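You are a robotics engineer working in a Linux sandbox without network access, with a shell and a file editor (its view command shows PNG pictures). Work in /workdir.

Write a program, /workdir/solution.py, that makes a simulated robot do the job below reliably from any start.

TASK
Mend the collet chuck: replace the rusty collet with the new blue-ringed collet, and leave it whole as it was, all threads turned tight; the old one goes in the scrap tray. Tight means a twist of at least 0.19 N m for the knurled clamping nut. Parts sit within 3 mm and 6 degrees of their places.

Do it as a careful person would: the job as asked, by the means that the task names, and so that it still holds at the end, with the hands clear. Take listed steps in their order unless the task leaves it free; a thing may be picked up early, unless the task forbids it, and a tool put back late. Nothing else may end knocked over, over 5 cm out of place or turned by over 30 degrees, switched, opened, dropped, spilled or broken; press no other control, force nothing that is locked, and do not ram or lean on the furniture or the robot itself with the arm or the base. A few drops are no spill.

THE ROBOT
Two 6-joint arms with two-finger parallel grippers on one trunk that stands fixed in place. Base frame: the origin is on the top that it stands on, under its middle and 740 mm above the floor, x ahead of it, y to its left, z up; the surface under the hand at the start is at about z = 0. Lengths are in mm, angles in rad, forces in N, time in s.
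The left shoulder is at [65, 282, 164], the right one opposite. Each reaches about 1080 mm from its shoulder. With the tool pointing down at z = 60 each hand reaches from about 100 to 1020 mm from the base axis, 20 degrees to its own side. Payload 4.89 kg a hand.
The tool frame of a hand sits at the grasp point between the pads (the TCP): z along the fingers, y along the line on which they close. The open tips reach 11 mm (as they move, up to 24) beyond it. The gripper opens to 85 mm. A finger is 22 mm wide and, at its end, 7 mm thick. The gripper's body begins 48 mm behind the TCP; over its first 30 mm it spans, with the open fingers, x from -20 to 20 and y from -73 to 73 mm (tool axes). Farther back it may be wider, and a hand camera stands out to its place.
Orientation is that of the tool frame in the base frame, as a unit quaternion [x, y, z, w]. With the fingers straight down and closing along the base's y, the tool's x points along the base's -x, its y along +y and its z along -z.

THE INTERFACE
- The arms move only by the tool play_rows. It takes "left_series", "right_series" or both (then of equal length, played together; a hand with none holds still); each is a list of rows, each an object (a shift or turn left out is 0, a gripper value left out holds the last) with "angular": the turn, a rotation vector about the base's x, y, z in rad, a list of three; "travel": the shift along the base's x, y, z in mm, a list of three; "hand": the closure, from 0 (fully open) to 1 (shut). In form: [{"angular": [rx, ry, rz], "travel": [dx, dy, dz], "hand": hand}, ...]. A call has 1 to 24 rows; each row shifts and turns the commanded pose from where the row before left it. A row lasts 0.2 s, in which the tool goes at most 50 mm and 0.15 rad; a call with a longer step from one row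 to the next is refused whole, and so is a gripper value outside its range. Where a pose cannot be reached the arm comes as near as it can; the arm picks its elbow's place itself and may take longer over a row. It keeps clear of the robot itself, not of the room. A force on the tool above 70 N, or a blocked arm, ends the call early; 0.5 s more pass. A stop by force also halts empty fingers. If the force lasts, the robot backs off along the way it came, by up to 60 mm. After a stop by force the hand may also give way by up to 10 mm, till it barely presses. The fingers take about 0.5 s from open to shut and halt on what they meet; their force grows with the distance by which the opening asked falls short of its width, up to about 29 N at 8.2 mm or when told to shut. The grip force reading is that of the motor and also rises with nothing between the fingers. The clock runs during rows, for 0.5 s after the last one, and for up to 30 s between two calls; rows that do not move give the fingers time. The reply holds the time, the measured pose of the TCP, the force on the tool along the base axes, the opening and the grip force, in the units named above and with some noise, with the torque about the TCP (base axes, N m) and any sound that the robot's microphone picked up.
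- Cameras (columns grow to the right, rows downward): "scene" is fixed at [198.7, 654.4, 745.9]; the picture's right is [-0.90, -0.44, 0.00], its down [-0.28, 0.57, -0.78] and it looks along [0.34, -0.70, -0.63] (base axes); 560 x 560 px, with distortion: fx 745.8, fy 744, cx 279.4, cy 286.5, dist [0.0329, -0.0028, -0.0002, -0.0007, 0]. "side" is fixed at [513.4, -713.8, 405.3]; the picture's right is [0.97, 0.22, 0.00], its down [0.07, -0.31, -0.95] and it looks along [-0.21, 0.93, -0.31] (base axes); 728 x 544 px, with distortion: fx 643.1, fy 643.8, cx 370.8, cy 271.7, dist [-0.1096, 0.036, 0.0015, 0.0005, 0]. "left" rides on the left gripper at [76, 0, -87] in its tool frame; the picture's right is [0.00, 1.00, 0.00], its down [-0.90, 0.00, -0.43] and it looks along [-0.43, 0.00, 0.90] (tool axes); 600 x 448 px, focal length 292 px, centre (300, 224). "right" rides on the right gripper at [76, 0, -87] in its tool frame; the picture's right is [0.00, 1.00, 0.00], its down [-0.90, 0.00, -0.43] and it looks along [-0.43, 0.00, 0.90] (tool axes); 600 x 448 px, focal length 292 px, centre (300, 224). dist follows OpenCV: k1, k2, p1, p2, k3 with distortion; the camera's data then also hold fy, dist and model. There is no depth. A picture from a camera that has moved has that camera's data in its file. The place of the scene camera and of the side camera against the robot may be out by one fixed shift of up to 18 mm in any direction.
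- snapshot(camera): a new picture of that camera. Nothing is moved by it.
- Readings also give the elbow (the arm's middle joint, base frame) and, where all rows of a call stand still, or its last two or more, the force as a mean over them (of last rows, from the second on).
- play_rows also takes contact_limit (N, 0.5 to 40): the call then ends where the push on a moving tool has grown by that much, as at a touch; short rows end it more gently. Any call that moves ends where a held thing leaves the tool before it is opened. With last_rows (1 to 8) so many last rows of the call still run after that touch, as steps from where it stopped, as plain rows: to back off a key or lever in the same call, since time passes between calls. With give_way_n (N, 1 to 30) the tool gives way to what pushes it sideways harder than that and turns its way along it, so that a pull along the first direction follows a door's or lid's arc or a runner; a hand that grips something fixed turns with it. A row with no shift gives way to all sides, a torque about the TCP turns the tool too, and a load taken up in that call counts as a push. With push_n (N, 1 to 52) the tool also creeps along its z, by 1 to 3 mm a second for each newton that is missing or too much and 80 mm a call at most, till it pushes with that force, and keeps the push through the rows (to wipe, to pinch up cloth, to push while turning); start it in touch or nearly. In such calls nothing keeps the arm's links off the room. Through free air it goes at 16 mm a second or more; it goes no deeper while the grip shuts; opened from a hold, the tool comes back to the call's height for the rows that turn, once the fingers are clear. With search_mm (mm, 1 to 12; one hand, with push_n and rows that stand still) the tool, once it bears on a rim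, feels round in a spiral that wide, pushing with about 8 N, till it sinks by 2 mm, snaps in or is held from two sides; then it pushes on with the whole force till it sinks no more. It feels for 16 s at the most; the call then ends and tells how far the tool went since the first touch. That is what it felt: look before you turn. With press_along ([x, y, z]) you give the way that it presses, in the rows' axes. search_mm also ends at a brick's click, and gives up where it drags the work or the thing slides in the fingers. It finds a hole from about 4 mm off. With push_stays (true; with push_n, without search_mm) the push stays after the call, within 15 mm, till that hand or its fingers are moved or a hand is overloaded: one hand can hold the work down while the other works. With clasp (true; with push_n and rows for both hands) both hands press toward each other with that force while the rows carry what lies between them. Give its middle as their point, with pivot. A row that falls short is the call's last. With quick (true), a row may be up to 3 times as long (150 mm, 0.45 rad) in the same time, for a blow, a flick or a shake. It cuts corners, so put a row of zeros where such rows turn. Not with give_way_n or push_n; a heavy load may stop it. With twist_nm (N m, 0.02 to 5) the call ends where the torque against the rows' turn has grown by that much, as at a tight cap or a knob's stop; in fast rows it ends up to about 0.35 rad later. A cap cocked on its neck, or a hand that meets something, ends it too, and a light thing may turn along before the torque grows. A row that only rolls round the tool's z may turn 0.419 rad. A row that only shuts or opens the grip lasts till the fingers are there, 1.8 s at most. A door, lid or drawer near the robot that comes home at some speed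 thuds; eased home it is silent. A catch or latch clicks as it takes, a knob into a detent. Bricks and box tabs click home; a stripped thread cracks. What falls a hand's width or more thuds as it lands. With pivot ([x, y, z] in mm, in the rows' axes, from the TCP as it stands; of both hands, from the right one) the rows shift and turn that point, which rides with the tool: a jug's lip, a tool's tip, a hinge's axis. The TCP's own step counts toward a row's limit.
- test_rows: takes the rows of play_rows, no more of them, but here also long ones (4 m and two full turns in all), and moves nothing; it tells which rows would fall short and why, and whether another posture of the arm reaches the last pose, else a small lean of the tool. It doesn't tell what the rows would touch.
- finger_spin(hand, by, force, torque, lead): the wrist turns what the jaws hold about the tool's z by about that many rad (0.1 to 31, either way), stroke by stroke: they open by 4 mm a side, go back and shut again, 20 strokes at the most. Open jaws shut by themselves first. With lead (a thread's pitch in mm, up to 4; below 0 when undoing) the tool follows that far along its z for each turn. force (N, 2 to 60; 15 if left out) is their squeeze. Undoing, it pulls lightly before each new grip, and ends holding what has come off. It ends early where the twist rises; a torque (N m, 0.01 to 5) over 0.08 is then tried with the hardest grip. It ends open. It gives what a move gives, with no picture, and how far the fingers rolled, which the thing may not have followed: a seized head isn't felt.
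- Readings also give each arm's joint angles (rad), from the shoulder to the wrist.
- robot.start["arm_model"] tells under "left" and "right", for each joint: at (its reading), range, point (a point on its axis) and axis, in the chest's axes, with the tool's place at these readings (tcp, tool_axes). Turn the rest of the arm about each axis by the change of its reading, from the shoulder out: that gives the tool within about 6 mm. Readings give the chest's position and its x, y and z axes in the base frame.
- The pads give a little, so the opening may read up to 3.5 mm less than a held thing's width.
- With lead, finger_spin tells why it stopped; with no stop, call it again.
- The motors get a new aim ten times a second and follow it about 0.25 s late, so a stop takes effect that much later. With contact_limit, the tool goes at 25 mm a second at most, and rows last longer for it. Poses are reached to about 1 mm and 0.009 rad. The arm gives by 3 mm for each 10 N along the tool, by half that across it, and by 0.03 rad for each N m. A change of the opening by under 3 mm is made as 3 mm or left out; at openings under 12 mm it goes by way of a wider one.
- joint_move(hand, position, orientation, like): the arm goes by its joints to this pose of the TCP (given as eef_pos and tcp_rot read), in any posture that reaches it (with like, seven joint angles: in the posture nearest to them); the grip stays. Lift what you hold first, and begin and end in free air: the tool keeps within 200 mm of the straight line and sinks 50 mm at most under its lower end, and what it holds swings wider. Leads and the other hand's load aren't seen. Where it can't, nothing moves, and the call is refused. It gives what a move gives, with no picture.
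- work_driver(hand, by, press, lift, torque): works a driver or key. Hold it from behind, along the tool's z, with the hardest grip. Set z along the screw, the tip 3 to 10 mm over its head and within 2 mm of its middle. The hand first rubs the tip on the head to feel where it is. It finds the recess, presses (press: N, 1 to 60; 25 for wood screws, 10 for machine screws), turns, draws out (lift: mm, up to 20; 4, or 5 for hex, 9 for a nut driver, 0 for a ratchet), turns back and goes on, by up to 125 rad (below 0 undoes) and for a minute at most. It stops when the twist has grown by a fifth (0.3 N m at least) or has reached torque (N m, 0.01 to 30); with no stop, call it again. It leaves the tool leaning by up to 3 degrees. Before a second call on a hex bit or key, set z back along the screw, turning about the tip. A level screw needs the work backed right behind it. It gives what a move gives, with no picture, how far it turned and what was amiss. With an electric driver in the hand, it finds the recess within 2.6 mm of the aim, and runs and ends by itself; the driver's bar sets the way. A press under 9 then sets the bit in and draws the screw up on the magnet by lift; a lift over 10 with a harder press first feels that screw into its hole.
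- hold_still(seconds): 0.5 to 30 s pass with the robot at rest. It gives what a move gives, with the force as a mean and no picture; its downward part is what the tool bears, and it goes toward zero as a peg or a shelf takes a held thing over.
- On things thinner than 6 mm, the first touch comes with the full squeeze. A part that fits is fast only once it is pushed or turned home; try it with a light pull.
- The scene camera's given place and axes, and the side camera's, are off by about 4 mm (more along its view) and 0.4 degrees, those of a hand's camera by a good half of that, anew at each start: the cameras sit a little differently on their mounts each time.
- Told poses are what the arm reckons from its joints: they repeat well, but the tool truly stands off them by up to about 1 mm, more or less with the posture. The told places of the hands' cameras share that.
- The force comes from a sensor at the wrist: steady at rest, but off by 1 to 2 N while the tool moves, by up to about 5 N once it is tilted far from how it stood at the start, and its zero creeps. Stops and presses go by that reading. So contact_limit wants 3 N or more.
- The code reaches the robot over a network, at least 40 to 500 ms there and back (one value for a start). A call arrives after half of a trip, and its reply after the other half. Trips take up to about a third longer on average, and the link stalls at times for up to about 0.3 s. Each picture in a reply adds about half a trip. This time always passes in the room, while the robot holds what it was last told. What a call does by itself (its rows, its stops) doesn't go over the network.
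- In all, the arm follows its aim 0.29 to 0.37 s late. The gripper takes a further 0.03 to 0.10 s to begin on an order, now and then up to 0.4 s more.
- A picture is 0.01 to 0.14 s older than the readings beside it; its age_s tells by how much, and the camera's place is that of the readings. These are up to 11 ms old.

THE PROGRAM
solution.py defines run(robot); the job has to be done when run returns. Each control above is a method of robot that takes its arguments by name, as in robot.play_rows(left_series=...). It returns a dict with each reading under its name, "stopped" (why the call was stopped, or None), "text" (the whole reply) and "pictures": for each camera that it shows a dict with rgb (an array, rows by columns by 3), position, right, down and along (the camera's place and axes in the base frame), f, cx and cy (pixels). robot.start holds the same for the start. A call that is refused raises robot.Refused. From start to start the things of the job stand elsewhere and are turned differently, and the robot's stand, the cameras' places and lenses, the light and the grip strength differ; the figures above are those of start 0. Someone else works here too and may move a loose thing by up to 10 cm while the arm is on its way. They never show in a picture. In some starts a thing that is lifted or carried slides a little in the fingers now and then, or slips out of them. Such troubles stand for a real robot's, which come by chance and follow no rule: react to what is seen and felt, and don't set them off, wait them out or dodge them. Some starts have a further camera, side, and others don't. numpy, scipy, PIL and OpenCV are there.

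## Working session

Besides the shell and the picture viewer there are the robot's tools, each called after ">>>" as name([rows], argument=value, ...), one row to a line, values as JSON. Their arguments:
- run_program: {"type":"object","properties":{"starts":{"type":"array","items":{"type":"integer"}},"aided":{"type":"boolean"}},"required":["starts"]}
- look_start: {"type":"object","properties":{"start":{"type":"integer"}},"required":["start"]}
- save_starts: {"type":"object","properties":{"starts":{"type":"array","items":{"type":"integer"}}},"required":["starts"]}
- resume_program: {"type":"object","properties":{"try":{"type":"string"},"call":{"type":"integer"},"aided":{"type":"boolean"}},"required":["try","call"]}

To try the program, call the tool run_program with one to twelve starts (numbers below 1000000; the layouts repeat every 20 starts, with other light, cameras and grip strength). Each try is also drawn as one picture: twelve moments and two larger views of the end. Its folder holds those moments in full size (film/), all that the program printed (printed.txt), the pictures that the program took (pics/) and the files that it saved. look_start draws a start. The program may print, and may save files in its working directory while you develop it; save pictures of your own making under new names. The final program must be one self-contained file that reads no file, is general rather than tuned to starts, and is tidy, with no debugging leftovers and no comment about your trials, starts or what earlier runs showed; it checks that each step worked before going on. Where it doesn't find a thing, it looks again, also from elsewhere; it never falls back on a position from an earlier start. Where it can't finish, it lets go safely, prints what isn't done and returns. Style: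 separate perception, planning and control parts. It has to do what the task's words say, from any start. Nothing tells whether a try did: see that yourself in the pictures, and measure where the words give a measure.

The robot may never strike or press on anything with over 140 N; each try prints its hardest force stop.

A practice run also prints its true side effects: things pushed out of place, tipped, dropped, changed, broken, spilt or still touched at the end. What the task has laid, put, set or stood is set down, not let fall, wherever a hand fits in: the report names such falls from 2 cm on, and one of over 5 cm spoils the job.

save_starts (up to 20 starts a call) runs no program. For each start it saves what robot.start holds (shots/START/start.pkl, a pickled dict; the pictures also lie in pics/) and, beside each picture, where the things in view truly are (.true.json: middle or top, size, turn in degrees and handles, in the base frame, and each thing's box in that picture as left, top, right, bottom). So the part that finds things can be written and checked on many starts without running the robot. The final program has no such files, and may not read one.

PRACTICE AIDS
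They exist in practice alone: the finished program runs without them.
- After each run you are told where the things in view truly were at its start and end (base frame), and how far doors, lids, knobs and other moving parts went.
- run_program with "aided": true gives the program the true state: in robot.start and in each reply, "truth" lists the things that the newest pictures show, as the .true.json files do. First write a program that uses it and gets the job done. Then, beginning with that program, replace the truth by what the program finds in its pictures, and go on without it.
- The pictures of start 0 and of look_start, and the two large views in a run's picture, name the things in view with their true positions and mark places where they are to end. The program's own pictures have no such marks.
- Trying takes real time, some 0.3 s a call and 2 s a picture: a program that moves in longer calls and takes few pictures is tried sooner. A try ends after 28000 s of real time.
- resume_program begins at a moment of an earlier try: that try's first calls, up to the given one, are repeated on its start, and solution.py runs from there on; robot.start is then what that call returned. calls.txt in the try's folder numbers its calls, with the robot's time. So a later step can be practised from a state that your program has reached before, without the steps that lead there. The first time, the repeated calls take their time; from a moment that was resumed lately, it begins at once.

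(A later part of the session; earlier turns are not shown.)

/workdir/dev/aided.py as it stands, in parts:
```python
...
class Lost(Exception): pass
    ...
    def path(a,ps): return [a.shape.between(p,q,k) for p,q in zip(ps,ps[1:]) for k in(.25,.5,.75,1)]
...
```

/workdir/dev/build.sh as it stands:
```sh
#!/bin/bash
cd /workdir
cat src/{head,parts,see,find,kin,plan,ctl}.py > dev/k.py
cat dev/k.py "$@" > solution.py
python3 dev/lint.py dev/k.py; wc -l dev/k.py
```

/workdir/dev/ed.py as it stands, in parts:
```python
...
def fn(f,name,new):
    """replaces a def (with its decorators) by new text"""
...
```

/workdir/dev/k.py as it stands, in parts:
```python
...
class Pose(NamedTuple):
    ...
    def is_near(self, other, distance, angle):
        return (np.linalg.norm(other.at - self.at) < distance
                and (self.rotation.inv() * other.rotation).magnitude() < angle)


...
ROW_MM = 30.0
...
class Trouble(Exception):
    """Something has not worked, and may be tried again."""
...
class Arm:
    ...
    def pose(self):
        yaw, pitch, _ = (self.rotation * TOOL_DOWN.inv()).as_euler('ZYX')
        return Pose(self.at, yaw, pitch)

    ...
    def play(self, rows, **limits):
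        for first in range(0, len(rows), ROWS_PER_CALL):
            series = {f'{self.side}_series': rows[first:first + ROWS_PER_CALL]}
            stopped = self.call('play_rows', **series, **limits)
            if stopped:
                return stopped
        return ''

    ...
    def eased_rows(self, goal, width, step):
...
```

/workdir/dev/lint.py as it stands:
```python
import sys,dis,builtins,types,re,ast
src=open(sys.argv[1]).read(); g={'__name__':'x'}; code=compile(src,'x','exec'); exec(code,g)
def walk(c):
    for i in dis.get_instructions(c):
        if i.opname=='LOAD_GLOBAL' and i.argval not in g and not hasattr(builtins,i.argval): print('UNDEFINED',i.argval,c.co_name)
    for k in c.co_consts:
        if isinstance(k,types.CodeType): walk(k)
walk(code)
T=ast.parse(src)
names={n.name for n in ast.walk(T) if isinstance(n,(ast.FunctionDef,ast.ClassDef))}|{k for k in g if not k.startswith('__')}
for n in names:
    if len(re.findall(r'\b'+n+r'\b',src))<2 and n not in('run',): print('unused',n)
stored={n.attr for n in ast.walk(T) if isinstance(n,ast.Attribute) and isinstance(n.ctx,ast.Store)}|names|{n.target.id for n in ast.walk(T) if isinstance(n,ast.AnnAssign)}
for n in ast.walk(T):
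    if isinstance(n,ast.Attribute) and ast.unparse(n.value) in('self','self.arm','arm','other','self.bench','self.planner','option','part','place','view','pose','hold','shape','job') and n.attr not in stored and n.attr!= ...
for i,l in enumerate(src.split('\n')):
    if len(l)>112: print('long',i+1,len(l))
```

```bash
cd /workdir; cat src/plan.py
```

```text
# ======================================================================
# Planning: free room, grips and ways
# ======================================================================

class BenchMap:
    """What has been seen of the bench top, and where the things of the job are."""

    def __init__(self):
        self.grid = level_grid(0)
        self.free = np.zeros(self.grid.shape[:2], bool)
        self.chuck = None
        self.tray = None
        self.parts = {}

    def disc(self, xy, radius):
        return np.linalg.norm(self.grid[..., :2] - xy[:2], axis=-1) < radius

    def add(self, view):
        self.free |= view.sample(bare_bench(view), self.grid) > 0.5

    def heights(self, without=None):
        """A height for each cell. What is wide and not known is taken to rise away from the robot."""
        if self.chuck is None:
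            return np.full(self.free.shape, TALLEST)
        known = [(self.chuck, radius, height) for radius, height in CHUCK_STEPS]
        known.append((self.tray.at, math.hypot(*TRAY_SIZE[:2]) / 2, TRAY_SIZE[2]))
        unknown = ~self.free
        for part, place in self.parts.items():
            reach = part.radius + part.half * math.sin(place.tilt) / 2
            unknown &= ~self.disc(place.at, reach + 12)
            if part is not without:
                known.append((place.at, reach, solid(part, place)[:, 2].max()))
        for at, radius, _ in known:
            unknown &= ~self.disc(at, radius)
        unknown = ndimage.binary_opening(unknown, iterations=2)
        wide = cv2.morphologyEx(unknown.astype(np.uint8), cv2.MORPH_OPEN, np.ones((41, 41)))
        rise = np.zeros(wide.shape)
        for row in range(1, len(rise)):
            rise[row] = (rise[row - 1] + 1.45 * CELL) * wide[row] * (self.grid[row, 0, 0] > self.chuck[0])
        heights = np.maximum(SMALL * unknown, np.minimum(rise, TALLEST))
        for at, radius, height in known:
            heights = np.maximum(heights, height * self.disc(at, radius))
        return heights

    def gap_finder(self, without=None):
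        """A function that gives the level gap from points to whatever is as high as they are."""
        heights = self.heights(without)
        gaps = CELL * np.array([cv2.distanceTransform((heights <= z).astype(np.uint8), cv2.DIST_L2, 5)
                                - cv2.distanceTransform((heights > z).astype(np.uint8), cv2.DIST_L2, 5)
                                for z in range(0, int(HIGH), 6)]).clip(-100, 100)

        def gap(points):
            cells = (points - self.grid[0, 0] - 3 * UP) / [CELL, CELL, 6] + [0.5, 0.5, 0]
            i, j, level = np.clip(cells, 0, np.array(gaps.shape)[[1, 2, 0]] - 1).astype(int).T
            return gaps[level, i, j]

        return gap


class Option(NamedTuple):
    """A pose that a hand might go to."""
    pose: Pose
    cost: float = 0.0                   # what speaks against it, in mm of room
    short: np.ndarray = np.zeros(3)     # from the pose to where the hand stops first
    side: str = ''
    then: tuple = ()                    # options that will be needed next

    @property
    def stop(self):
        return self.pose._replace(at=self.pose.at + self.short)

    @property
    def way(self):
        return [self.pose, self.stop, self.stop.at_height(max(OVER, self.stop.at[2]))]


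class Hold(NamedTuple):
    """A part in a hand: its middle and its axis in the tool's frame."""
    part: Part
    at: np.ndarray
    axis: np.ndarray

    @classmethod
    def of(cls, part, place, at, rotation):
        return cls(part, rotation.inv().apply(place.at - at), rotation.inv().apply(place.axis))

    def place(self, at, rotation):
        return Place(at + rotation.apply(self.at), rotation.apply(self.axis))

    def centred(self):
        """The hold after the closing fingers have pushed the part to their middle."""
        return self._replace(at=self.at * [1, 0, 1], axis=unit(self.axis * [1, 0, 1]))

    @property
    def swing(self):
        """The pitch of the tool at which the part is upright."""
        return math.atan2(self.axis[0], -self.axis[2])

    def standing_on(self, foot, yaw):
        """The tool's pose that rests the part on a point: upright if it can, else lying or upside down."""
        pitches = [self.swing - math.copysign(tilt, self.swing) for tilt in (0, self.part.lying, math.pi)]
        pitch = next(pitch for pitch in pitches if abs(pitch) < MAX_LEAN + 0.28)
        pose = Pose(np.zeros(3), yaw, float(np.clip(pitch, -MAX_LEAN, MAX_LEAN)))
        place = self.place(pose.at, pose.rotation)
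        depth = solid(self.part, place)[:, 2].min()
        if foot[2] <= TRAY_FLOOR:
            depth = min(depth, -lowest_grip(self.part, pose.pitch))
        return pose._replace(at=foot - point(place.at, depth))


def gripping(part, place, yaw, pitch=0.0):
    """The option that has a part's waist between the pads, with the tips no lower than the bench."""
    pose = Pose(place.at + part.waist * place.axis, yaw, pitch)
    fingers = pose.rotation.apply(UP)
    askew = math.acos(np.clip(-fingers @ place.axis, -1, 1))
    pose = pose.backed(tip_reach(2 * part.radius) - (part.bite - 7 * askew if askew < 0.45 else 6.0))
    swings = int(askew > MAX_LEAN + 0.1) + int(askew > 3 * MAX_LEAN)
    cost = 35 * min(askew, 0.6) + 15 * swings + 5 * abs(pitch)
    return Option(pose.at_height(max(pose.at[2], lowest_grip(part, pitch))), cost, -STANDOFF * fingers)


def grips(part, place):
    """Grips with the closing line square to a part's axis, so that a swing about it rights the part."""
    lean = MAX_LEAN - 0.05
    if place.tilt < 0.15:
        shallow = part is RING or place.at[2] > 2 * part.half
        turns = itertools.product(YAWS, (0.0, -0.3, 0.3) if shallow else (0.0, -0.3, 0.3, -0.55, 0.55))
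    elif place.tilt > math.pi - 0.15:
        turns = itertools.product(YAWS, (0.0, -0.3, 0.3, -lean, lean))
    else:
        heading = math.atan2(place.axis[1], place.axis[0])
        turns = [turn for pitch in (min(place.tilt, lean), 0.3, 0.0, -0.3)
                 for turn in ((heading, pitch), (heading + math.pi, -pitch))]
    return [gripping(part, place, yaw, pitch) for yaw, pitch in turns]


def setting_down(hold, spot, yaw, height):
    """The option that rests a part on a spot; one that is yet to be righted needs room for the swing."""
    pose = hold.standing_on(spot, yaw)
    place = hold.place(pose.at, pose.rotation)
    leans = (-MAX_LEAN, MAX_LEAN) if place.tilt > 1 and hold.part is not OLD else ()
    return Option(pose, short=height * UP, then=tuple(gripping(hold.part, place, yaw, lean) for lean in leans))


def tray_spots(tray):
    """Points on the tray's floor where a collet stands clear of the walls, each with a cost."""
    return [(tray.at, 0.0)] + [(tray.at + TRAY_PLAY * np.array([math.cos(a), math.sin(a), 0]), 4.0)
                               for a in ROUND[::8]]


def viewpoints(xy, z, yaws=YAWS):
    """Poses at one height from which a hand's camera has a point well in view."""
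    return [Option(Pose(point(xy, z) + past * np.array([math.cos(yaw), math.sin(yaw), 0]), yaw),
                   abs(past) / 10) for yaw in yaws for past in (0, -60, 100)]


def distinct(start, stops):
    """The stops of a way, less those that lead no farther than the one before."""
    return [stop for before, stop in zip([start] + stops, stops) if not before.is_near(stop, 3, 0.03)]


class Planner:
    """Picks hands, poses and ways that keep clear of the things on the bench and of the robot."""

    def __init__(self, shapes, bench):
        self.shapes, self.bench = shapes, bench
        self.parks = {side: list(shape.parks()) for side, shape in shapes.items()}
        self.parked = {side: [link for pose in poses for link in shapes[side].links(pose)]
                       for side, poses in self.parks.items()}
        self.failures = []

    def room_by_park(self, side, poses):
        """For each park of the other arm, the least gap that it leaves to these poses."""
        count = len(self.parks[OTHER[side]])
        gaps = [segment_gaps(links, self.parked[OTHER[side]]).min(0).reshape(count, -1).min(1)
                for links in map(self.shapes[side].links, poses) if links]
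        return np.min(gaps + [np.full(count, 1000.0)], axis=0)

    def route(self, start, end):
        """Stops from start to end: up, across no farther out than the chuck, and down."""
        if start.at_height(end.at[2]).is_near(end, 25, 0.25):
            return [end]
        z = max(OVER, min(start.at[2], end.at[2]))
        if end.at[2] >= HIGH:
            z = max(z, HIGH)
        stops = [start.at_height(max(z, start.at[2])), end.at_height(max(z, end.at[2]))]
        if start.at[2] > HIGH - 10:
            stops[1] = end.at_height(max(HIGH, end.at[2]))
        elif z < HIGH and abs(end.at[1] - start.at[1]) > 100:
            lane = self.bench.chuck[0] + 50
            stops[1:1] = [stop._replace(at=np.array([lane, *stop.at[1:]]))
                          for stop in stops if stop.at[0] > lane + 60]
        return distinct(start, stops + [end])

    def low_route(self, side, start, end, hold):
        """Stops that take a part no higher than need be, so that it can't fall far; or None."""
        gap = self.bench.gap_finder(hold.part)
        way = [self.shapes[side].between(start, end, share).at_height(0) for share in np.linspace(0, 1, 30)]
        loads = [solid(hold.part, hold.place(pose.at, pose.rotation)) for pose in way]
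        points = np.vstack(loads + [hand_points(pose, 2 * hold.part.radius) for pose in way])
        for z in np.arange(SMALL - points[:, 2].min(), OVER, 2):
            if gap(points + z * UP).min() > 12:
                ends = [pose.at_height(max(z + HEADROOM, pose.at[2])) for pose in (start, end)]
                return distinct(start, ends + [end])
        return None

    def routes(self, side, start, end, hold):
        """The direct ways, then one that turns the hand over the chuck, where both arms have room."""
        low = self.low_route(side, start, end, hold) if hold else None
        if low is not None:
            yield low
        yield self.route(start, end)
        if self.bench.chuck is None:
            return
        shape, hub = self.shapes[side], point(self.bench.chuck, OVER)
        first, second = (Pose(hub, shape.heading(hub) + shape.roll(pose), pose.pitch) for pose in (start, end))
        yield self.route(start, first) + self.route(first, second) + self.route(second, end)

    def best(self, options, width, without=None):
        """The option with the most room for its cost, or None; what failed before comes last."""
        gap = self.bench.gap_finder(without)
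        rated = []
        for option in options:
            shape, pose = self.shapes[option.side], option.pose
            cost = option.cost + 30 * max(0.0, abs(shape.roll(pose)) - 2.4)
            for old in self.failures:
                if old.side == option.side and level_gap(old.pose.at, pose.at) < 40:
                    cost += 30 if pose.is_near(old.pose, 40, 0.2) else 5
            way = [stop for step in (option, *option.then) for stop in step.way]
            points = np.vstack([hand_points(step.pose, width) for step in (option, *option.then)])
            room = min(AMPLE, gap(points).min() + 8, *map(shape.room, way))
            if room > -AMPLE and gap(hand_points(option.stop, width)).min() > 0:
                rated.append((room, cost, way, option))
        best_score, best = -math.inf, None
        for room, cost, way, option in sorted(rated, key=lambda r: r[1] - r[0]):
            if room - cost <= best_score:
                break
            score = min(room, self.room_by_park(option.side, way).max()) - cost
            if score > best_score:
                best_score, best = score, option
        return best

    def lookouts(self):
        """High poses from which the hand cameras see the bench, the most telling first."""
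        for x, y, yaw, pitch in ((400, 210, 0, 0.62), (350, 130, 0, 0.1), (330, 380, 0, 0.3),
                                 (330, 240, -1.2, 0), (330, 240, 1.2, 0), (520, 200, 0, 0.3)):
            for side, shape in self.shapes.items():
                yield Option(Pose(np.array([x, shape.sign * y, HIGH]), shape.sign * yaw, pitch), side=side)

    def spinner(self):
        """The hand that has the most room to turn all the way round over the chuck."""
        poses = [Pose(point(self.bench.chuck, SEAT[NUT]), yaw) for yaw in YAWS]
        return max(self.shapes, key=lambda side: min(
            np.median([self.shapes[side].room(pose) for pose in poses]),
            self.room_by_park(side, poses).max()))

    def free_spots(self, side, without, count=8):
        """Bare spots near the chuck that a hand reaches well, each with a cost."""
        spots = self.bench.grid[::6, ::6].reshape(-1, 3)
        offsets = spots[:, :2] - self.bench.chuck
        costs = (0.08 * np.linalg.norm(offsets, axis=1) + 0.1 * np.maximum(offsets[:, 0] - 40, 0)
                 + 0.02 * np.linalg.norm(spots - self.bench.parts[without].at, axis=1)
                 - np.minimum(self.bench.gap_finder(without)(spots), 80))
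        shape, found = self.shapes[side], []
        for i in np.argsort(costs)[:600]:
            if spots[i, 0] < 90 or any(level_gap(spots[i], other) < 45 for other, _ in found):
                continue
            way = Option(Pose(point(spots[i], 30), shape.heading(spots[i]))).way[1:]
            if min(*map(shape.room, way), self.room_by_park(side, way).max() - 20) > AMPLE:
                found.append((spots[i], costs[i]))
                if len(found) == count:
                    break
        return found

    def room_beside(self, side, way, other):
        """The least gap between an arm on a way and the other arm in a pose."""
        waiting = self.shapes[OTHER[side]].links(other)
        return min((segment_gaps(links, waiting).min() for links in map(self.shapes[side].links, way)
                    if links and waiting), default=0.0)

    def parks_clear_of(self, side, way, other):
        """Where the other arm may wait while this one goes a way; nowhere if it is clear already."""
        now = self.room_beside(side, way, other)
        if now > AMPLE:
            return []
        parks, gaps = self.parks[OTHER[side]], self.room_by_park(side, way)
        scores = np.minimum(gaps, 90) - [0.01 * np.linalg.norm(park.at - other.at) for park in parks]
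        return [parks[i] for i in np.argsort(-scores)[:4] if gaps[i] > now + 5]
```

```bash
cd /workdir; cat src/kin.py src/find.py
```

```text
# ======================================================================
# Planning: arm geometry
# ======================================================================

TOOL_DOWN = Rotation.from_quat([0, 1, 0, 0])
OTHER = {'left': 'right', 'right': 'left'}
YAWS = ROUND[::3]
MAX_LEAN = 0.82
AMPLE = 25.0        # more room than this is no better
OPEN = 85.0
STANDOFF = 55.0     # how far short of a grip the hand stops to look
OVER = 168.0        # a TCP height at which the hand passes well over the chuck
HIGH = 340.0        # one at which it passes over all that stands on the bench
SMALL = 52.0        # the height that small things on the bench are taken to have
TALLEST = 280.0     # the height that nothing on the bench is taken to exceed
HEADROOM = 11.0     # under a part that is carried
POST = [((0, 0, 0), (0, 0, 100), 48), ((-90, 0, 110), (55, 0, 110), 28),
        ((0, 0, 100), (-220, 0, 1100), 27)]


class Pose(NamedTuple):
    """A TCP pose: fingers down, leant by pitch about their closing line, turned by yaw."""
    at: np.ndarray
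    yaw: float = 0.0
    pitch: float = 0.0

    @property
    def rotation(self):
        return Rotation.from_euler('ZY', [self.yaw, self.pitch]) * TOOL_DOWN

    def backed(self, distance):
        return self._replace(at=self.at - self.rotation.apply([0, 0, distance]))

    def at_height(self, z):
        return self._replace(at=point(self.at, z))

    def is_near(self, other, distance, angle):
        return (np.linalg.norm(other.at - self.at) < distance
                and (self.rotation.inv() * other.rotation).magnitude() < angle)


def tip_reach(width):
    """How far the finger tips stand beyond the TCP at an opening."""
    return math.sqrt(57.15 ** 2 - (width / 2 - 5) ** 2) - 32.1


def lowest_grip(part, pitch):
    """The TCP's height over a surface at which fingers round a part just reach down to it."""
    return tip_reach(2 * part.radius) * math.cos(pitch) + 11 * abs(math.sin(pitch))


def hand_solids(width):
    """The corners of convex solids that hold the fingers and the gripper's body, in the tool's frame."""
    tip, gap = tip_reach(width), width / 2
    knuckle = min(gap + 30, 73)
    pad = [(gap, tip), (gap + 8, tip), (gap, tip - 38), (gap + 14, tip - 22), (gap + 20, tip - 45)]
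    link = [(gap + 2, tip - 38), (knuckle, tip - 48), (73, -48), (8, -52)]
    body = [(0, -48), (40, -48), (40, -60), (0, -60)]
    return [np.array([(x, side * y, z) for y, z in shape for x in (-depth, depth)])
            for shape, depth in ((pad, 12), (link, 16), (body, 18)) for side in (-1, 1)]


@cache
def hand_surface(width):
    """Points all over the fingers, the gripper, the housings beside it and the wrist."""
    between = [(a + b) / 2 for corners in hand_solids(width)
               for a, b in itertools.combinations_with_replacement(corners, 2)]
    housings = itertools.product(np.linspace(-78, 96, 10), (-20, 0, 20), (-72, -105))
    wrist = [(42 * math.cos(a), 42 * math.sin(a), z) for a in ROUND[::4] for z in range(-240, -80, 25)]
    return np.array([*between, *housings, *wrist])


def hand_points(pose, width):
    return pose.at + pose.rotation.apply(hand_surface(width))


def segment_gaps(a, b):
    """Gaps between all pairs of two lists of capsules (start, end, radius)."""
    a0, a1, ra = (np.array(v, float) for v in zip(*a))
    b0, b1, rb = (np.array(v, float) for v in zip(*b))
    along_a = a0[:, None] + np.linspace(0, 1, 15)[None, :, None] * (a1 - a0)[:, None]
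    rel, run = along_a[:, :, None] - b0, b1 - b0
    share = np.clip((rel * run).sum(-1) / ((run * run).sum(-1) + 1e-9), 0, 1)
    return np.linalg.norm(rel - share[..., None] * run, axis=-1).min(1) - ra[:, None] - rb


class ArmShape:
    """Where the links of one arm stand, elbow up, for a pose of its tool."""

    def __init__(self, model, chest):
        joints = np.array(model['point']) + chest
        across = np.array(model['axis'][1])
        self.base = joints[0]
        self.sign = 1.0 if self.base[1] > chest[1] else -1.0

        def span(a, b):
            return np.linalg.norm(np.cross(joints[b] - joints[a], across))

        self.upper, self.fore, self.wrist = span(1, 3), span(3, 4), span(4, 6) / math.sqrt(2)
        self.offset = abs((joints[5] - self.base) @ across)
        self.tool = np.linalg.norm(model['tcp'] + chest - joints[6]) + self.wrist
        self.roll_limit = model['range'][6][1]

    def heading(self, xy):
        """The direction in which the arm points with its wrist over xy."""
        dx, dy = xy[0] - self.base[0], xy[1] - self.base[1]
        return math.atan2(dy, dx) + self.sign * math.asin(min(1.0, self.offset / math.hypot(dx, dy)))

    def roll(self, pose):
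        """The last joint's turn away from the middle of its range."""
        return wrap(pose.yaw - self.heading(pose.at))

    def links(self, pose):
        """The arm as capsules from its foot to its fingers, or None out of reach."""
        x, y, z = pose.rotation.as_matrix().T
        head = pose.at - self.tool * z
        heading = self.heading(head)
        ahead = np.array([math.cos(heading), math.sin(heading), 0])
        inward = self.sign * np.cross(ahead, UP)
        neck = np.cross(self.sign * inward, z)
        if np.linalg.norm(neck) < 0.35 or -x @ unit(neck) < math.cos(self.roll_limit):
            return None
        knuckle = head - self.wrist * unit(neck)
        out, up = (knuckle - self.base) @ ahead, knuckle[2] - self.base[2]
        reach = math.hypot(out, up)
        if out < 40 or not 170 < reach < self.upper + self.fore - 12:
            return None
        lift = math.atan2(up, out) + math.acos(
            (self.upper ** 2 + reach ** 2 - self.fore ** 2) / (2 * self.upper * reach))
        elbow = self.base + self.upper * (math.cos(lift) * ahead + math.sin(lift) * UP)
        wrist = knuckle - self.offset * inward
        side = self.offset * inward
        return [(point(self.base, 0), self.base, 72),
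                (self.base, self.base + 1.2 * side, 66),
                (self.base + side, elbow + side, 56),
                (elbow, elbow + 1.2 * side, 66),
                (elbow, wrist, 46),
                (wrist - 0.2 * side, knuckle, 46),
                (knuckle + 0.25 * (knuckle - head), head, 46),
                (head - 25 * z, pose.at - 85 * z, 44),
                (pose.at - 88 * z - 55 * x, pose.at - 88 * z + 76 * x, 24),
                (pose.at - 52 * z - 52 * y, pose.at - 52 * z + 52 * y, 24),
                (pose.at - 38 * y, pose.at + 38 * y, 20)]

    def room(self, pose):
        """How far the arm is from the rest of the robot and from its inner reach; below 0 if beyond."""
        links = self.links(pose)
        if links is None:
            return -1000.0
        return min(segment_gaps(links[6:], links[:3]).min(), segment_gaps(links[8:], links[4:5]).min(),
                   segment_gaps(links[1:], POST).min(), level_gap(links[6][1], self.base) - self.offset - 10)

    def between(self, start, end, share):
        """A pose on the way from start to end, on an arc round the arm's foot."""
        def polar(pose):
            d = pose.at - self.base
            return np.array([math.atan2(d[1], d[0]), math.hypot(d[0], d[1]), pose.at[2],
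                             self.roll(pose), pose.pitch])

        angle, radius, z, roll, pitch = polar(start) + share * (polar(end) - polar(start))
        at = point(self.base[:2] + radius * np.array([math.cos(angle), math.sin(angle)]), z)
        return Pose(at, self.heading(at) + roll, pitch)

    def sweep(self, start, end):
        """About how far the tool turns on that way."""
        return (abs(self.roll(end) - self.roll(start)) + abs(end.pitch - start.pitch)
                + abs(self.heading(end.at) - self.heading(start.at)))

    def along(self, stops):
        """Poses all along the way through some stops."""
        poses = []
        for start, end in zip(stops, stops[1:]):
            count = math.ceil(max(np.linalg.norm(end.at - start.at) / 60, self.sweep(start, end) / 0.5))
            poses += [self.between(start, end, (i + 1) / count) for i in range(count)]
        return poses or list(stops)

    def parks(self):
        """Poses in which the arm can wait, high over its own side of the bench."""
        for angle, radius, z in itertools.product(np.arange(-0.6, 1.0, 0.25), (260, 340, 440),
                                                  (HIGH, HIGH + 150, HIGH + 300)):
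            at = point(self.base[:2] + radius * np.array([math.cos(angle), self.sign * math.sin(angle)]), z)
            pose = Pose(at, self.heading(at))
            if self.sign * at[1] > 240 and self.room(pose) > 10 and all(
                    max(abs(a[1]), abs(b[1])) + r < 700 for a, b, r in self.links(pose)):
                yield pose


def hot_spots(view, mask, z, radius, count):
    """Points at height z round which a mask is dense, those that stand alone first."""
    grid = level_grid(z)
    seen = view.sample(mask & view.open, grid)
    inner = ndimage.gaussian_filter(seen, 0.55 * radius / CELL)
    alone = inner - 0.7 * ndimage.gaussian_filter(seen, 1.4 * radius / CELL)
    peaks = (alone == ndimage.maximum_filter(alone, int(1.5 * radius / CELL))) & (inner > 0.025)
    return list(grid[peaks][np.argsort(-alone[peaks])[:count]])


def level_grid(z):
    xs, ys = (np.arange(low, high, CELL) for low, high in BENCH)
    return np.stack(np.broadcast_arrays(xs[:, None], ys, float(z)), -1)


def is_plain(part, place):
    """Whether a part's edges fit at a place so well that no further look is needed."""
    return place is not None and place.fit > part.fit + 0.12


def convincing(view, part, place):
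    """Whether edges and colours say that the part is there; plain edges need less of the colour."""
    return place.fit > part.fit and colour_fit(view, part, place) > (0.2 if is_plain(part, place) else 0.45)


def find_chuck(view):
    """The place of the nut that stands over a round flange, or None."""
    found = []
    for mask in (view.colours['black'], view.colours['brass'], ~view.colours['bench']):
        for seed in hot_spots(view, mask, SEAT[NUT], NUT.radius, 5):
            nut = scan(view, NUT, Place(seed), 42, 1.2)
            flange = scan(view, FLANGE, Place(point(nut.at, SEAT[FLANGE])), 2, 0.5)
            if nut.fit > NUT.fit and flange.fit > 0.27:
                found.append(nut._replace(fit=nut.fit + flange.fit))
    return max(found, key=lambda p: p.fit, default=None)


def calibrate(views, chuck):
    """A camera's mount error and the chuck's axis, from views of the shut chuck from all round."""
    marks = []
    for view in views:
        nut = refine([view], NUT, scan(view, NUT, Place(point(chuck, SEAT[NUT])), 16, 0.5), np.eye(3))
        if not convincing(view, NUT, nut):
            continue
        below = Place(nut.at + (SEAT[FLANGE] - SEAT[NUT]) * UP)
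        flange = refine([view], FLANGE, scan(view, FLANGE, below, 2.5, 0.5))
        marks.append((view, view.project(np.array([nut.at, flange.at])),
                      np.linalg.norm(nut.at - view.eye)))
    if len(marks) < 3:
        return None

    def misses(v):
        axis = np.array([point(v[6:8], SEAT[NUT]), point(v[6:8], SEAT[FLANGE] + v[8])])
        errors = [v[:3] / 3.0, v[3:6] / 0.005, v[8:]]
        for view, pixels, distance in marks:
            view.remount(v[:6])
            errors.append(((view.project(axis) - pixels) / [[0.4], [0.8]]).ravel())
            errors.append([(np.linalg.norm(axis[0] - view.eye) - distance) / 1.2])
        return np.concatenate(errors)

    best = least_squares(misses, np.r_[np.zeros(6), chuck[:2], 0], loss='soft_l1', x_scale='jac')
    return (best.x[:6], best.x[6:8]) if np.sqrt(np.mean(best.fun ** 2)) < 2.5 else None


def find_on_chuck(view, part, chuck):
    """A part on the chuck's axis, with its height and lean, or None."""
    seat = Place(point(chuck, SEAT[part]))
    plane = np.array([UP, unit(np.cross(UP, view.eye - seat.at)) / 4])
    place = refine([view], part, scan(view, part, seat, 8, 0.5, plane), plane, LEVEL)
    return place if convincing(view, part, place) else None


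def resting_places(part, foot, fallen=True):
    """The ways a part can rest on a level surface: upright, and if fallen, upside down or lying."""
    axes = [UP]
    if fallen:
        axes += [-UP] + [direction(heading, part.lying) for heading in ROUND[::2]]
    return [Place(foot - solid(part, Place(np.zeros(3), axis))[:, 2].min() * UP, axis) for axis in axes]


def shapes_like(view, part, fallen=False):
    """Places on the bench whose edges fit a part, whatever their colour; upright unless fallen."""
    seeds = hot_spots(view, view.colours[part.marking], part.half, part.radius, 5)
    seeds += hot_spots(view, ~view.colours['bench'], part.half, part.radius, 6)
    found = []
    for seed in seeds:
        places = [scan(view, part, guess, part.radius + 4, 1.0)
                  for guess in resting_places(part, point(seed, 0), fallen)]
        for place in sorted(places, key=lambda p: -p.fit)[:4]:
            if place.fit > 0.65 * part.fit:
                lying = abs(place.axis[2]) < 0.5
                found.append(refine([view], part, place, turns=[UP] if lying else ()))
    return [p for p in found if p.fit > part.fit and on_bench(view, part, p)]


def likely_spots(view, part, fallen):
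    """Where a part might be, the likeliest first; a fallen one may show by its colour alone."""
    shapes = sorted(shapes_like(view, part, fallen), key=lambda p: -p.fit - colour_fit(view, part, p))
    if not fallen:
        return [place.at for place in shapes]
    coloured = hot_spots(view, view.colours[part.marking], part.half, part.radius, 6)
    return ([place.at for place in shapes if colour_fit(view, part, place) > 0.15]
            + [spot for spot in coloured if on_bench(view, part, Place(spot))])


def find_loose(view, part):
    """A part on the bench, standing or fallen over, or None."""
    best = None
    for fallen in (False, True):
        if best is None or best.fit < part.fit + 0.14:
            found = [p for p in shapes_like(view, part, fallen) if convincing(view, part, p)]
            best = max(found, key=lambda p: p.fit + 0.03 * p.axis[2], default=None)
    return best


def find_leaning(views, part, spot):
    """A part near a spot, at any height and in any attitude, from views from several sides."""
    x, y, z = np.mgrid[-130:131:4.0, -130:131:4.0, 6:115:4.0]
    cells = np.stack([spot[0] + x, spot[1] + y, z], -1)
    votes = 0.0
    for view in views:
        blur = 0.6 * part.radius * view.focal / np.linalg.norm(view.eye - point(spot, 30))
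        marked = (view.colours[part.marking] & view.open).astype(np.float32)
        votes += np.sqrt(view.sample(cv2.GaussianBlur(marked, (0, 0), blur), cells))
    found = []
    for _ in range(2):
        seed = cells.reshape(-1, 3)[votes.argmax()]
        votes *= np.linalg.norm(cells - seed, axis=-1) > 50
        guesses = [[scan(view, part, Place(seed, axis), part.half + 4, 1.0, view.across(seed))
                    for view in views] for axis in DIRECTIONS]
        for places in sorted(guesses, key=lambda places: -sum(p.fit for p in places))[:4]:
            pair, places = zip(*sorted(zip(views, places), key=lambda seen: -seen[1].fit)[:2])
            planes = [view.across(place.at) for view, place in zip(pair, places)]
            offsets = [plane @ place.at for plane, place in zip(planes, places)]
            middle = np.linalg.lstsq(np.vstack(planes), np.concatenate(offsets), rcond=None)[0]
            place = refine(pair, part, Place(middle, places[0].axis), np.eye(3), np.eye(3))
            if all(convincing(view, part, place) for view in pair):
                found.append(place)
    return max(found, key=lambda p: p.fit, default=None)


def find_again(view, part, last):
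    """A part that still rests as it was last seen to, or None."""
    place = refine([view], part, scan(view, part, last, 5, 0.5), LEVEL, np.eye(3))
    return place if convincing(view, part, place) else None


def ring_top(view, place, before):
    """Which way the ring's top points: away from its groove, or as before if no face shows well."""
    facing = place.axis @ unit(view.eye - place.at)
    if abs(facing) < 0.62:
        return place.axis * math.copysign(1, place.axis @ before)
    near = place.axis * math.copysign(1, facing)
    radii = GROOVE[0] + np.arange(-3, 3.1, 0.5)
    face = place.at + GROOVE[1] * near + radii[:, None, None] * spokes(place, view.eye, ROUND)
    image = cv2.GaussianBlur(view.rgb.astype(np.float32), (0, 0), 0.5)
    light = ndimage.uniform_filter1d(np.log(view.sample(image, face).mean(-1) + 10), 3, mode='wrap')
    dips = (np.minimum(light[:-6], light[6:]) - light[3:-3]).max(0)
    return -near if np.percentile(dips, 75) > 0.045 else near


def on_bench(view, part, place):
    """Whether bench top shows round a part, as it doesn't round a printed picture of it."""
    body = [solid(part, place)]
    border = view.covered_by(body, 12) & ~view.covered_by(body, 4) & view.open
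    return border.any() and view.colours['bench'][border].mean() > 0.3


def bare_bench(view):
    """The pixels that show bench top: its colour in wide stretches, unlike printed patches."""
    colour = cv2.medianBlur((view.colours['bench'] & view.open).astype(np.uint8), 5)
    labels, _ = ndimage.label(ndimage.binary_opening(colour, iterations=2))
    sizes = np.bincount(labels.ravel())
    sizes[0] = 0
    return (sizes > sizes.max() / 3)[labels]


def find_held(view, part, expected, across):
    """A part between the fingers: it may have slid, and swung about their closing line."""
    def merit(place):
        return place.fit - 0.008 * expected.change_to(place)

    ray = unit(expected.at + part.half * expected.axis - view.eye)
    shifts = np.array([side * across + slide * np.cross(ray, across)
                       for side in np.arange(-1.5, 1.6, 0.5) for slide in np.arange(-10, 10.1, 0.5)])
    places = []
    for depth, swing in itertools.product(np.arange(-6, 13, 2), np.linspace(-0.4, 0.4, 9)):
        guess = Place(expected.at + depth * ray, Rotation.from_rotvec(swing * across).apply(expected.axis))
        fits = edge_fit(view, part, guess, shifts)
        places.append(Place(guess.at + shifts[fits.argmax()], guess.axis, fits.max()))
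    freedom = [2 * ray, across / 2, np.cross(ray, across) / 2]
    best = max((refine([view], part, place, freedom, [across]) for place in sorted(places, key=merit)[-4:]),
               key=merit)
    return best if is_plain(part, best) and convincing(view, part, best) else None


def find_tray(view):
    """The middle of the red tray, with the share of it that is seen as its fit, or None."""
    red = cv2.morphologyEx((view.colours['red'] & view.open).astype(np.uint8),
                           cv2.MORPH_OPEN, np.ones((3, 3)))
    shapes = cv2.findContours(red, cv2.RETR_EXTERNAL, cv2.CHAIN_APPROX_SIMPLE)[0]
    if not shapes:
        return None
    filled = cv2.fillConvexPoly(np.zeros_like(red), cv2.convexHull(max(shapes, key=cv2.contourArea)), 1)
    votes = np.where(filled, 1.0, -1.0) * view.open
    floor, rim = (view.sample(votes, level_grid(z)) for z in (2, TRAY_SIZE[2]))
    under = np.where(np.minimum(floor, rim) < 0, np.minimum(floor, rim), np.maximum(floor, rim))
    x, y = np.mgrid[-32:33, -32:33] * CELL
    found = []
    for turn in np.arange(0, math.pi, 0.07):
        inside = np.minimum(TRAY_SIZE[0] / 2 - abs(x * math.cos(turn) + y * math.sin(turn)),
                            TRAY_SIZE[1] / 2 - abs(y * math.cos(turn) - x * math.sin(turn)))
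        shape = np.clip(inside / CELL + 0.5, 0, 1)
        fits = cv2.filter2D(under, -1, shape / shape.sum(), borderType=cv2.BORDER_CONSTANT)
        found.append(Place(level_grid(TRAY_FLOOR).reshape(-1, 3)[fits.argmax()], UP, fits.max()))
    best = max(found, key=lambda p: p.fit)
    return best if best.fit > 0.15 else None


def find_in_tray(view, part, tray):
    """A part that stands or lies in the tray, or None."""
    found = []
    for guess in resting_places(part, tray.at):
        place = refine([view], part, scan(view, part, guess, 54, 1.0))
        if convincing(view, part, place):
            found.append(place)
            if is_plain(part, place):
                break
    return max(found, key=lambda p: p.fit, default=None)


def is_bare(view, spot, radius):
    """Whether nothing is seen to stand on the bench round a spot."""
    x, y = np.mgrid[-radius:radius:CELL, -radius:radius:CELL]
    disc = spot + np.stack([x, y, 0 * x], -1)[np.hypot(x, y) < radius]
    return view.sample(view.open & ~bare_bench(view), disc).mean() < 0.06
```

```bash
cd /workdir; cat src/see.py; cat dev/debug.py dev/drops.py dev/S.sh dev/ed.py
```

```text
# ======================================================================
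# Perception
# ======================================================================

DIRECTIONS = [direction(2.4 * i, math.acos(1 - (i + 0.5) / 150)) for i in range(300)]   # spread evenly


class View:
    """One picture of a hand camera. mount is the camera's shift and turn off its told place."""

    def __init__(self, picture, mount, in_the_way):
        self.rgb = np.ascontiguousarray(picture['rgb'], np.uint8)
        self.focal = picture['f']
        self.centre = np.array([picture['cx'], picture['cy']]) - 0.5
        self.told_eye = np.array(picture['position'], float)
        self.told_axes = np.array([picture[k] for k in ('right', 'down', 'along')], float)
        self.remount(mount)
        self.open = ~self.covered_by(in_the_way, 12)

    def remount(self, mount):
        self.eye = self.told_eye + mount[:3] @ self.told_axes
        self.axes = Rotation.from_rotvec(mount[3:]).as_matrix() @ self.told_axes

    def project(self, points):
        local = (points - self.eye) @ self.axes.T
        return local[..., :2] / np.maximum(local[..., 2:], 2.0) * self.focal + self.centre

    def across(self, at):
        """Two directions square to the line of sight to a point."""
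        ray = unit(at - self.eye)
        side = unit(np.cross(self.axes[1], ray))
        return np.array([side, np.cross(ray, side)])

    def sample(self, image, points):
        """What an image of this view holds at points in the room; zero outside of it."""
        pixels = self.project(points).astype(np.float32)
        values = cv2.remap(np.asarray(image, np.float32), pixels.reshape(-1, *pixels.shape[-2:]),
                           None, cv2.INTER_LINEAR)
        return values.reshape(points.shape[:-1] + image.shape[2:])

    def covered_by(self, solids, margin):
        """The pixels that convex solids, each given by its corners, take up."""
        mask = np.zeros(self.rgb.shape[:2], np.uint8)
        for corners in solids:
            hull = cv2.convexHull(np.clip(self.project(corners), -9000, 9000).astype(np.int32))
            cv2.fillConvexPoly(mask, hull, 1)
            cv2.polylines(mask, [hull], True, 1, 2 * margin + 1)
        return mask > 0

    @cached_property
    def edges(self):
        """Edge strength against its surroundings, as a vector at twice the edge's angle."""
        image = cv2.GaussianBlur(self.rgb.astype(np.float32), (0, 0), 0.9)
        gy, gx = np.gradient(image, axis=(0, 1)) / (cv2.GaussianBlur(image, (0, 0), 5) + 25)
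        xx, yy, xy = (gx * gx).sum(2), (gy * gy).sum(2), (gx * gy).sum(2)
        strength = np.sqrt(xx + yy) + 1e-6
        scale = strength * (cv2.GaussianBlur(cv2.dilate(strength, np.ones((5, 5))), (0, 0), 2) + 0.03)
        return np.dstack([xx - yy, 2 * xy]) / scale[..., None]

    @cached_property
    def colours(self):
        """A mask for each colour name, judged against the bench top."""
        image = cv2.GaussianBlur(self.rgb.astype(np.float32), (0, 0), 0.8)
        hue, sat, val = cv2.split(cv2.cvtColor(image, cv2.COLOR_RGB2HSV))
        bluish = (abs(hue - 212) < 25) & (sat > 0.2) & self.open
        if bluish.sum() < 2000:
            bluish = self.open
        bench_hue, bench_sat, bench_val = (np.median(c[bluish]) for c in (hue, sat, val))
        warm = (hue + 180) % 360 - 180
        return {
            'bench': ((abs(hue - bench_hue) < 14) & (sat > 0.62 * bench_sat)
                      & (sat < bench_sat + 0.2) & (val > 0.36 * bench_val)),
            'blue': (abs(hue - bench_hue - 8) < 16) & (sat > bench_sat + 0.13) & (val > 0.25 * bench_val),
            'red': (abs(warm + 1) < 13) & (sat > 0.42) & (val > 30),
            'rust': (abs(warm - 21) < 12) & (sat > 0.33) & (val > 20),
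            'brass': (abs(warm - 48) < 16) & (sat > np.where(val > 240, 0.2, 0.4)) & (val > 0.3 * bench_val),
            'black': ((sat < 0.3) & (val < 0.8 * bench_val)) | (val < 0.4 * bench_val),
            'steel': (sat < max(0.8 * bench_sat, 0.3)) & (val > 0.2 * bench_val),
        }


def spokes(place, eye, angles):
    """Unit vectors across a part's axis, at angles from the side that faces the eye."""
    side = unit(np.cross(place.axis, eye - place.at) + 1e-6)
    angles = np.asarray(angles)[:, None]
    return np.cos(angles) * np.cross(side, place.axis) + np.sin(angles) * side


def faces(part, place, eye, out):
    """For each face of a part: its two rims along the spokes, and where the eye sees it."""
    for (r0, z0), (r1, z1) in zip(part.profile, part.profile[1:]):
        first, second = (place.at + r * out + z * place.axis for r, z in ((r0, z0), (r1, z1)))
        normals = unit((z1 - z0) * out - (r1 - r0) * place.axis)
        yield first, second, (normals * unit(eye - first)).sum(1)


def solid(part, place):
    """Points whose hull is the part."""
    out = spokes(place, place.at + 1.0, ROUND[::3])
    return np.vstack([place.at + r * out + z * place.axis for r, z in part.profile])


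def outline(part, place, eye):
    """Points on the edges of a part that the eye sees, with their directions."""
    out = spokes(place, eye, ROUND)
    around = np.cross(place.axis, out)
    facing = [f for _, _, f in faces(part, place, eye, out)]
    points, directions = [], []
    for i, (r, z) in enumerate(part.profile):
        seen = np.max(facing[max(i - 1, 0):i + 1], axis=0) > 0.05
        points.append(place.at + r * out[seen] + z * place.axis)
        directions.append(around[seen])
    height = (eye - place.at) @ place.axis
    if part.lip and height > part.half:
        bore, top = part.profile[-1][0], place.at + part.half * place.axis
        deep = top + bore * out - part.lip * place.axis
        through = deep + (eye - deep) * part.lip / (height - part.half + part.lip)
        seen = np.linalg.norm(through - top, axis=1) < bore - 1
        points.append(deep[seen])
        directions.append(around[seen])
    distance = np.linalg.norm(np.cross(eye - place.at, place.axis)) + 1e-6
    for (r0, z0), (r1, z1) in zip(part.profile, part.profile[1:]):
        if z1 - z0 < 4:
            continue
        cosine = (r0 + (r1 - r0) * (height - z0) / (z1 - z0)) / distance
        if abs(cosine) < 0.9:
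            count = int((z1 - z0) / 2 * distance / math.hypot(distance, height)) + 1
            for spoke in spokes(place, eye, [math.acos(cosine), -math.acos(cosine)]):
                run = (r1 - r0) * spoke + (z1 - z0) * place.axis
                shares = (np.arange(count)[:, None] + 0.5) / count
                points.append(place.at + r0 * spoke + z0 * place.axis + shares * run)
                directions.append(np.tile(unit(run), (count, 1)))
    return np.vstack(points), np.vstack(directions)


def edge_fit(view, part, place, shifts=np.zeros((1, 3))):
    """How well the picture's edges follow the part's outline, for each shift of it."""
    points, directions = outline(part, place, view.eye)
    dx, dy = unit(view.project(points + 0.1 * directions) - view.project(points)).T
    wanted = np.stack([dy * dy - dx * dx, -2 * dx * dy], axis=1)
    return (view.sample(view.edges, points + shifts[:, None]) * wanted).sum(2).mean(1)


def colour_fit(view, part, place):
    """The share of the part's worst matching colour that the picture shows where it should."""
    hits = {}
    out = spokes(place, view.eye, ROUND)
    for colour, (first, second, facing) in zip(part.colours, faces(part, place, view.eye, out)):
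        if colour and facing.max() > 0.15:
            weights = np.maximum(facing - 0.1, 0)
            shown = view.sample(view.colours[colour], (first + second) / 2)
            hits[colour] = hits.get(colour, 0) + np.array([shown @ weights, weights.sum()])
    return min(shown / whole for shown, whole in hits.values()) if part.marking in hits else 0.0


def scan(view, part, place, span, step, plane=LEVEL):
    """The best of a part's places on a grid in a plane."""
    steps = np.arange(-span, span + step / 2, step)
    shifts = np.stack(np.meshgrid(steps, steps), -1).reshape(-1, 2) @ plane
    fits = edge_fit(view, part, place, shifts)
    return Place(place.at + shifts[fits.argmax()], place.axis, fits.max())


def refine(views, part, place, shifts=LEVEL, turns=()):
    """The nearest best place of a part that may shift along and turn about these directions."""
    shifts, turns = np.reshape(shifts, (-1, 3)), np.reshape(turns, (-1, 3))
    count = len(shifts) + len(turns)

    def placed(v):
        axis = Rotation.from_rotvec(0.05 * v[len(shifts):] @ turns).apply(place.axis)
        return Place(place.at + v[:len(shifts)] @ shifts + 0.7 * part.half * (place.axis - axis), axis)

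    best = minimize(lambda v: -np.mean([edge_fit(view, part, placed(v)) for view in views]),
                    np.zeros(count), method='Nelder-Mead',
                    options={'initial_simplex': 0.6 * np.eye(count + 1, count, -1),
                             'xatol': 0.03, 'fatol': 1e-3, 'maxfev': 70 * count})
    return placed(best.x)._replace(fit=-best.fun)




# ---- dev only
import builtins, pickle, time, traceback
def log(*a):
    with open('log.txt','a') as f: builtins.print(*a,file=f)
def print(*a):
    log('PRINT',*a); builtins.print(*a)
def fmt(p):
    if isinstance(p,Place): return f'{p.at.round(1).tolist()} tilt {p.tilt:.2f}'+(f' hd {math.atan2(p.axis[1],p.axis[0]):.2f}' if 0.1<p.tilt<3 else '')+f' fit {p.fit:.2f}'
    if isinstance(p,tuple): return str([np.round(x,4).tolist() for x in p])
    return str(p)
_N=[0]; META=[]
_call=Arm.call
def call(s,control,**kw):
    try: return _call(s,control,**kw)
    finally:
        _N[0]+=1; p=s.pose
        who=[f.name for f in traceback.extract_stack()[:-1] if f.name not in('play','<lambda>','bring','<genexpr>')][-3:]
        log(_N[0],s.side[0],'/'.join(who),s.reply['t'],p.at.tolist(),round(p.yaw,2),round(p.pitch,2),'F',s.read('contact_force').tolist(),'Tz',s.read('torque')[2],'w',s.width,s.reply.get('fingers rolled',''),(s.reply['stopped'] or '')[:75])
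Arm.call=call
_look=Arm.look
def look(s):
    _N[0]+=1; log(_N[0],'  LOOK',s.side)
    META.append(dict(n=_N[0],side=s.side,at=s.at,quat=s.read('tcp_rot'),w=s.width,mount=s.mount,chuck=s.chuck,hold=s.hold and (s.hold.part.name,s.hold.at,s.hold.axis),who=[f.name for f in traceback.extract_stack()[:-1]][-4:]))
    real=s.robot
    class P:
        def snapshot(_,**k):
            r=real.snapshot(**k); T=[t for t in r.get('truth',[]) if 'centre' in t]; META[-1]['truth']=T
            for t in T:
                key=(np.round(np.array(t['centre'])/3).tolist(),round(t.get('tilt',0)/3))
                if LAST.get(t['name'],key)!=key and not s.hold: log('      TRUE',t['name'],t['centre'],'yaw',t.get('yaw'),'tilt',t.get('tilt'))
                LAST[t['name']]=key
            return r
    s.robot=P()
    try: return _look(s)
    finally:
        s.robot=real; pickle.dump(META,open('views.pkl','wb'))
LAST={}
Arm.look=look
def wrapf(name):
    f=globals()[name]
    def g(*a,**k):
        t=time.process_time(); r=f(*a,**k)
        part=next((x for x in a if isinstance(x,Part)),None)
        ex=''
        if name=='find_held' and r: ex='d %s'%(r.at-a[2].at).round(1).tolist()
        if name=='find_on_chuck' and r: ex='d %s'%(r.at-point(a[2],SEAT[part])).round(1).tolist()
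        if part and isinstance(r,Place) and name!='find_leaning': ex+=' col %.2f'%colour_fit(a[0],part,r)
        if name=='find_again' and not (r and r.tilt>0.1): return r
        log('     ',name,part.name if part else '',[fmt(x)+' c%.2f'%colour_fit(a[0],part,x) for x in r] if isinstance(r,list) else fmt(r),ex,'(%.1fs)'%(time.process_time()-t)); return r
    globals()[name]=g
for _n in 'find_chuck calibrate find_on_chuck find_loose find_held find_tray find_in_tray is_bare find_leaning find_again'.split(): wrapf(_n)

_cf=Arm.can_follow
def can_follow(s,way):
    _N[0]+=1; r=_cf(s,way)
    if not r: log(_N[0],'  CANNOT',s.side,way[-1].at.round(),round(way[-1].yaw,2),round(way[-1].pitch,2),len(way))
    return r
Arm.can_follow=can_follow

CAP=[650]
_go=Job.go
def go(s,*a,**k):
    if _N[0]>CAP[0]: CAP[0]+=1000; raise Unfinished('call cap')
    return _go(s,*a,**k)
Job.go=go
_note=Job.note
def note(s,part,place,views):
    r=_note(s,part,place,views)
    if r and part is RING and (r.tilt>0.1 or place.tilt>0.1): log('      noted',fmt(r))
    return r
Job.note=note
_rb=Planner.room_beside
def room_beside(s,side,way,other):
    r=_rb(s,side,way,other)
    if r<10 and traceback.extract_stack()[-2].name=='travel': log('      BESIDE',side,round(r),way[-1].at.round())
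    return r
Planner.room_beside=room_beside
STATES={}
_fetch=Job.fetch
def fetch(s,part):
    b=s.bench
    STATES[_N[0]]=dict(free=np.packbits(b.free),chuck=b.chuck,tray=tuple(b.tray),parts={p.name:tuple(v) for p,v in b.parts.items()},arms={k:(a.mount,a.chuck) for k,a in s.arms.items()},arm=s.arm.side,on=s.screwed_on)
    pickle.dump(STATES,open('states.pkl','wb')); log('FETCH',part.name,'at call',_N[0])
    return _fetch(s,part)
Job.fetch=fetch

# ---- dev only: lets parts go on purpose, to test the recovery
import random
DROPS={'thrust ring':1}
RHO=(4,130)
_R=[None]; _AIM=[None]
_play=Arm.play
def play(s,rows,**limits):
    if _R[0] is None: _R[0]=random.Random(str(s.robot.start['left_eef_pos'])+str(DROPS)); DROPS[_R[0].choice(['nut','rusty collet','new collet'])]=1
    if s.hold and not limits and DROPS.get(s.hold.part.name,0)>0 and len(rows)>3 and s.held_place.tilt<0.2:
        if _AIM[0] is None: _AIM[0]=_R[0].uniform(*RHO)
        at=s.at.copy()
        for i,r in enumerate(rows[:-1]):
            a=level_gap(at,s.chuck); at+=r.get('travel',0); b=level_gap(at,s.chuck)
            if (a-_AIM[0])*(b-_AIM[0])<0:
                log('DROP',s.hold.part.name,'rho',round(_AIM[0]),'out' if b>a else 'in'); builtins.print('(test drop)')
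                DROPS[s.hold.part.name]-=1; _AIM[0]=None
                rows=[dict(x) for x in (rows+[{},{}])[:i+2]]+[{},{'hand':1},{},{}]
                rows[i]['hand']=1-(s.width+8)/85
                break
    return _play(s,rows,**limits)
Arm.play=play
_steps=Job.steps
Job.steps=lambda s:_steps(s)[:-1]
#!/bin/bash
# short story of a run from a pattern on
awk -v p="${2:-FETCH}" -v k="${4:-1}" '$0~p{c++} c>=k' runs/$1/log.txt | grep -E "FETCH|PRINT|TRUE|DROP|find_|noted|feel_to|fetch/grip|CANNOT|BESIDE|passed" | grep -v "find_tray" | sed -E 's/ Tz [-0-9.]+//; s/thrust //; s/\([0-9.]+s\)//; s/stopped in row [0-9]+ \([a-z]+ hand\): the force on the tool (changed.*)?/!/; s/^ +/ /; s/[a-z_]+\/([a-z_]+)\/(feel_to|grip)/\1/; s/ F \[[^]]*\]//; s/, /,/g; s/find_//; s/tilt 0.00 //; s/ col 1.00//;s/ +/ /g' | cut -c1-110 | uniq | head -${3:-80}
import re
def sub(f,a,b,n=1):
    f='/workdir/src/'+f+'.py'
    s=open(f).read(); assert s.count(a)>=1,(f,a); assert n==0 or s.count(a)==1,('many',f,a); open(f,'w').write(s.replace(a,b))
def fn(f,name,new):
    """replaces a def (with its decorators) by new text"""
    import ast
    f='/workdir/src/'+f+'.py'; s=open(f).read(); L=s.split('\n')
    N=[n for n in ast.walk(ast.parse(s)) if isinstance(n,(ast.FunctionDef,ast.ClassDef)) and n.name==name]; assert len(N)==1,(name,len(N))
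    n=N[0]; a=min([n.lineno]+[d.lineno for d in n.decorator_list])
    L[a-1:n.end_lineno]=new.strip('\n').split('\n') if new else []
    if not new:
        while L[a-1]=='' and a-1<len(L)-1: del L[a-1]
    open(f,'w').write('\n'.join(L))
```

```bash
cd /workdir; python3 - <<'E'
import sys; sys.path.insert(0,'dev')
from ed import *
fn('ctl','move','''
    def move(self, goal, width=None, step=ROW_MM):
        """Eases the tool through free air to a pose; where it falls short, it goes back."""
        start = self.pose
        for _ in range(2):
            if self.play(self.eased_rows(goal, width, step)):
                raise Trouble(f'the {self.side} hand was stopped on its way')
            if self.pose.is_near(goal, 4, 0.06):
                return
            if not self.pose.is_near(goal, 10, 0.1):
                break
        self.play(self.eased_rows(start, None, step))
        raise Trouble(f'the {self.side} hand fell short of its pose')
''')
E
dev/build.sh dev/debug.py
```

```text
ATTR? sum 511
1583 dev/k.py
```

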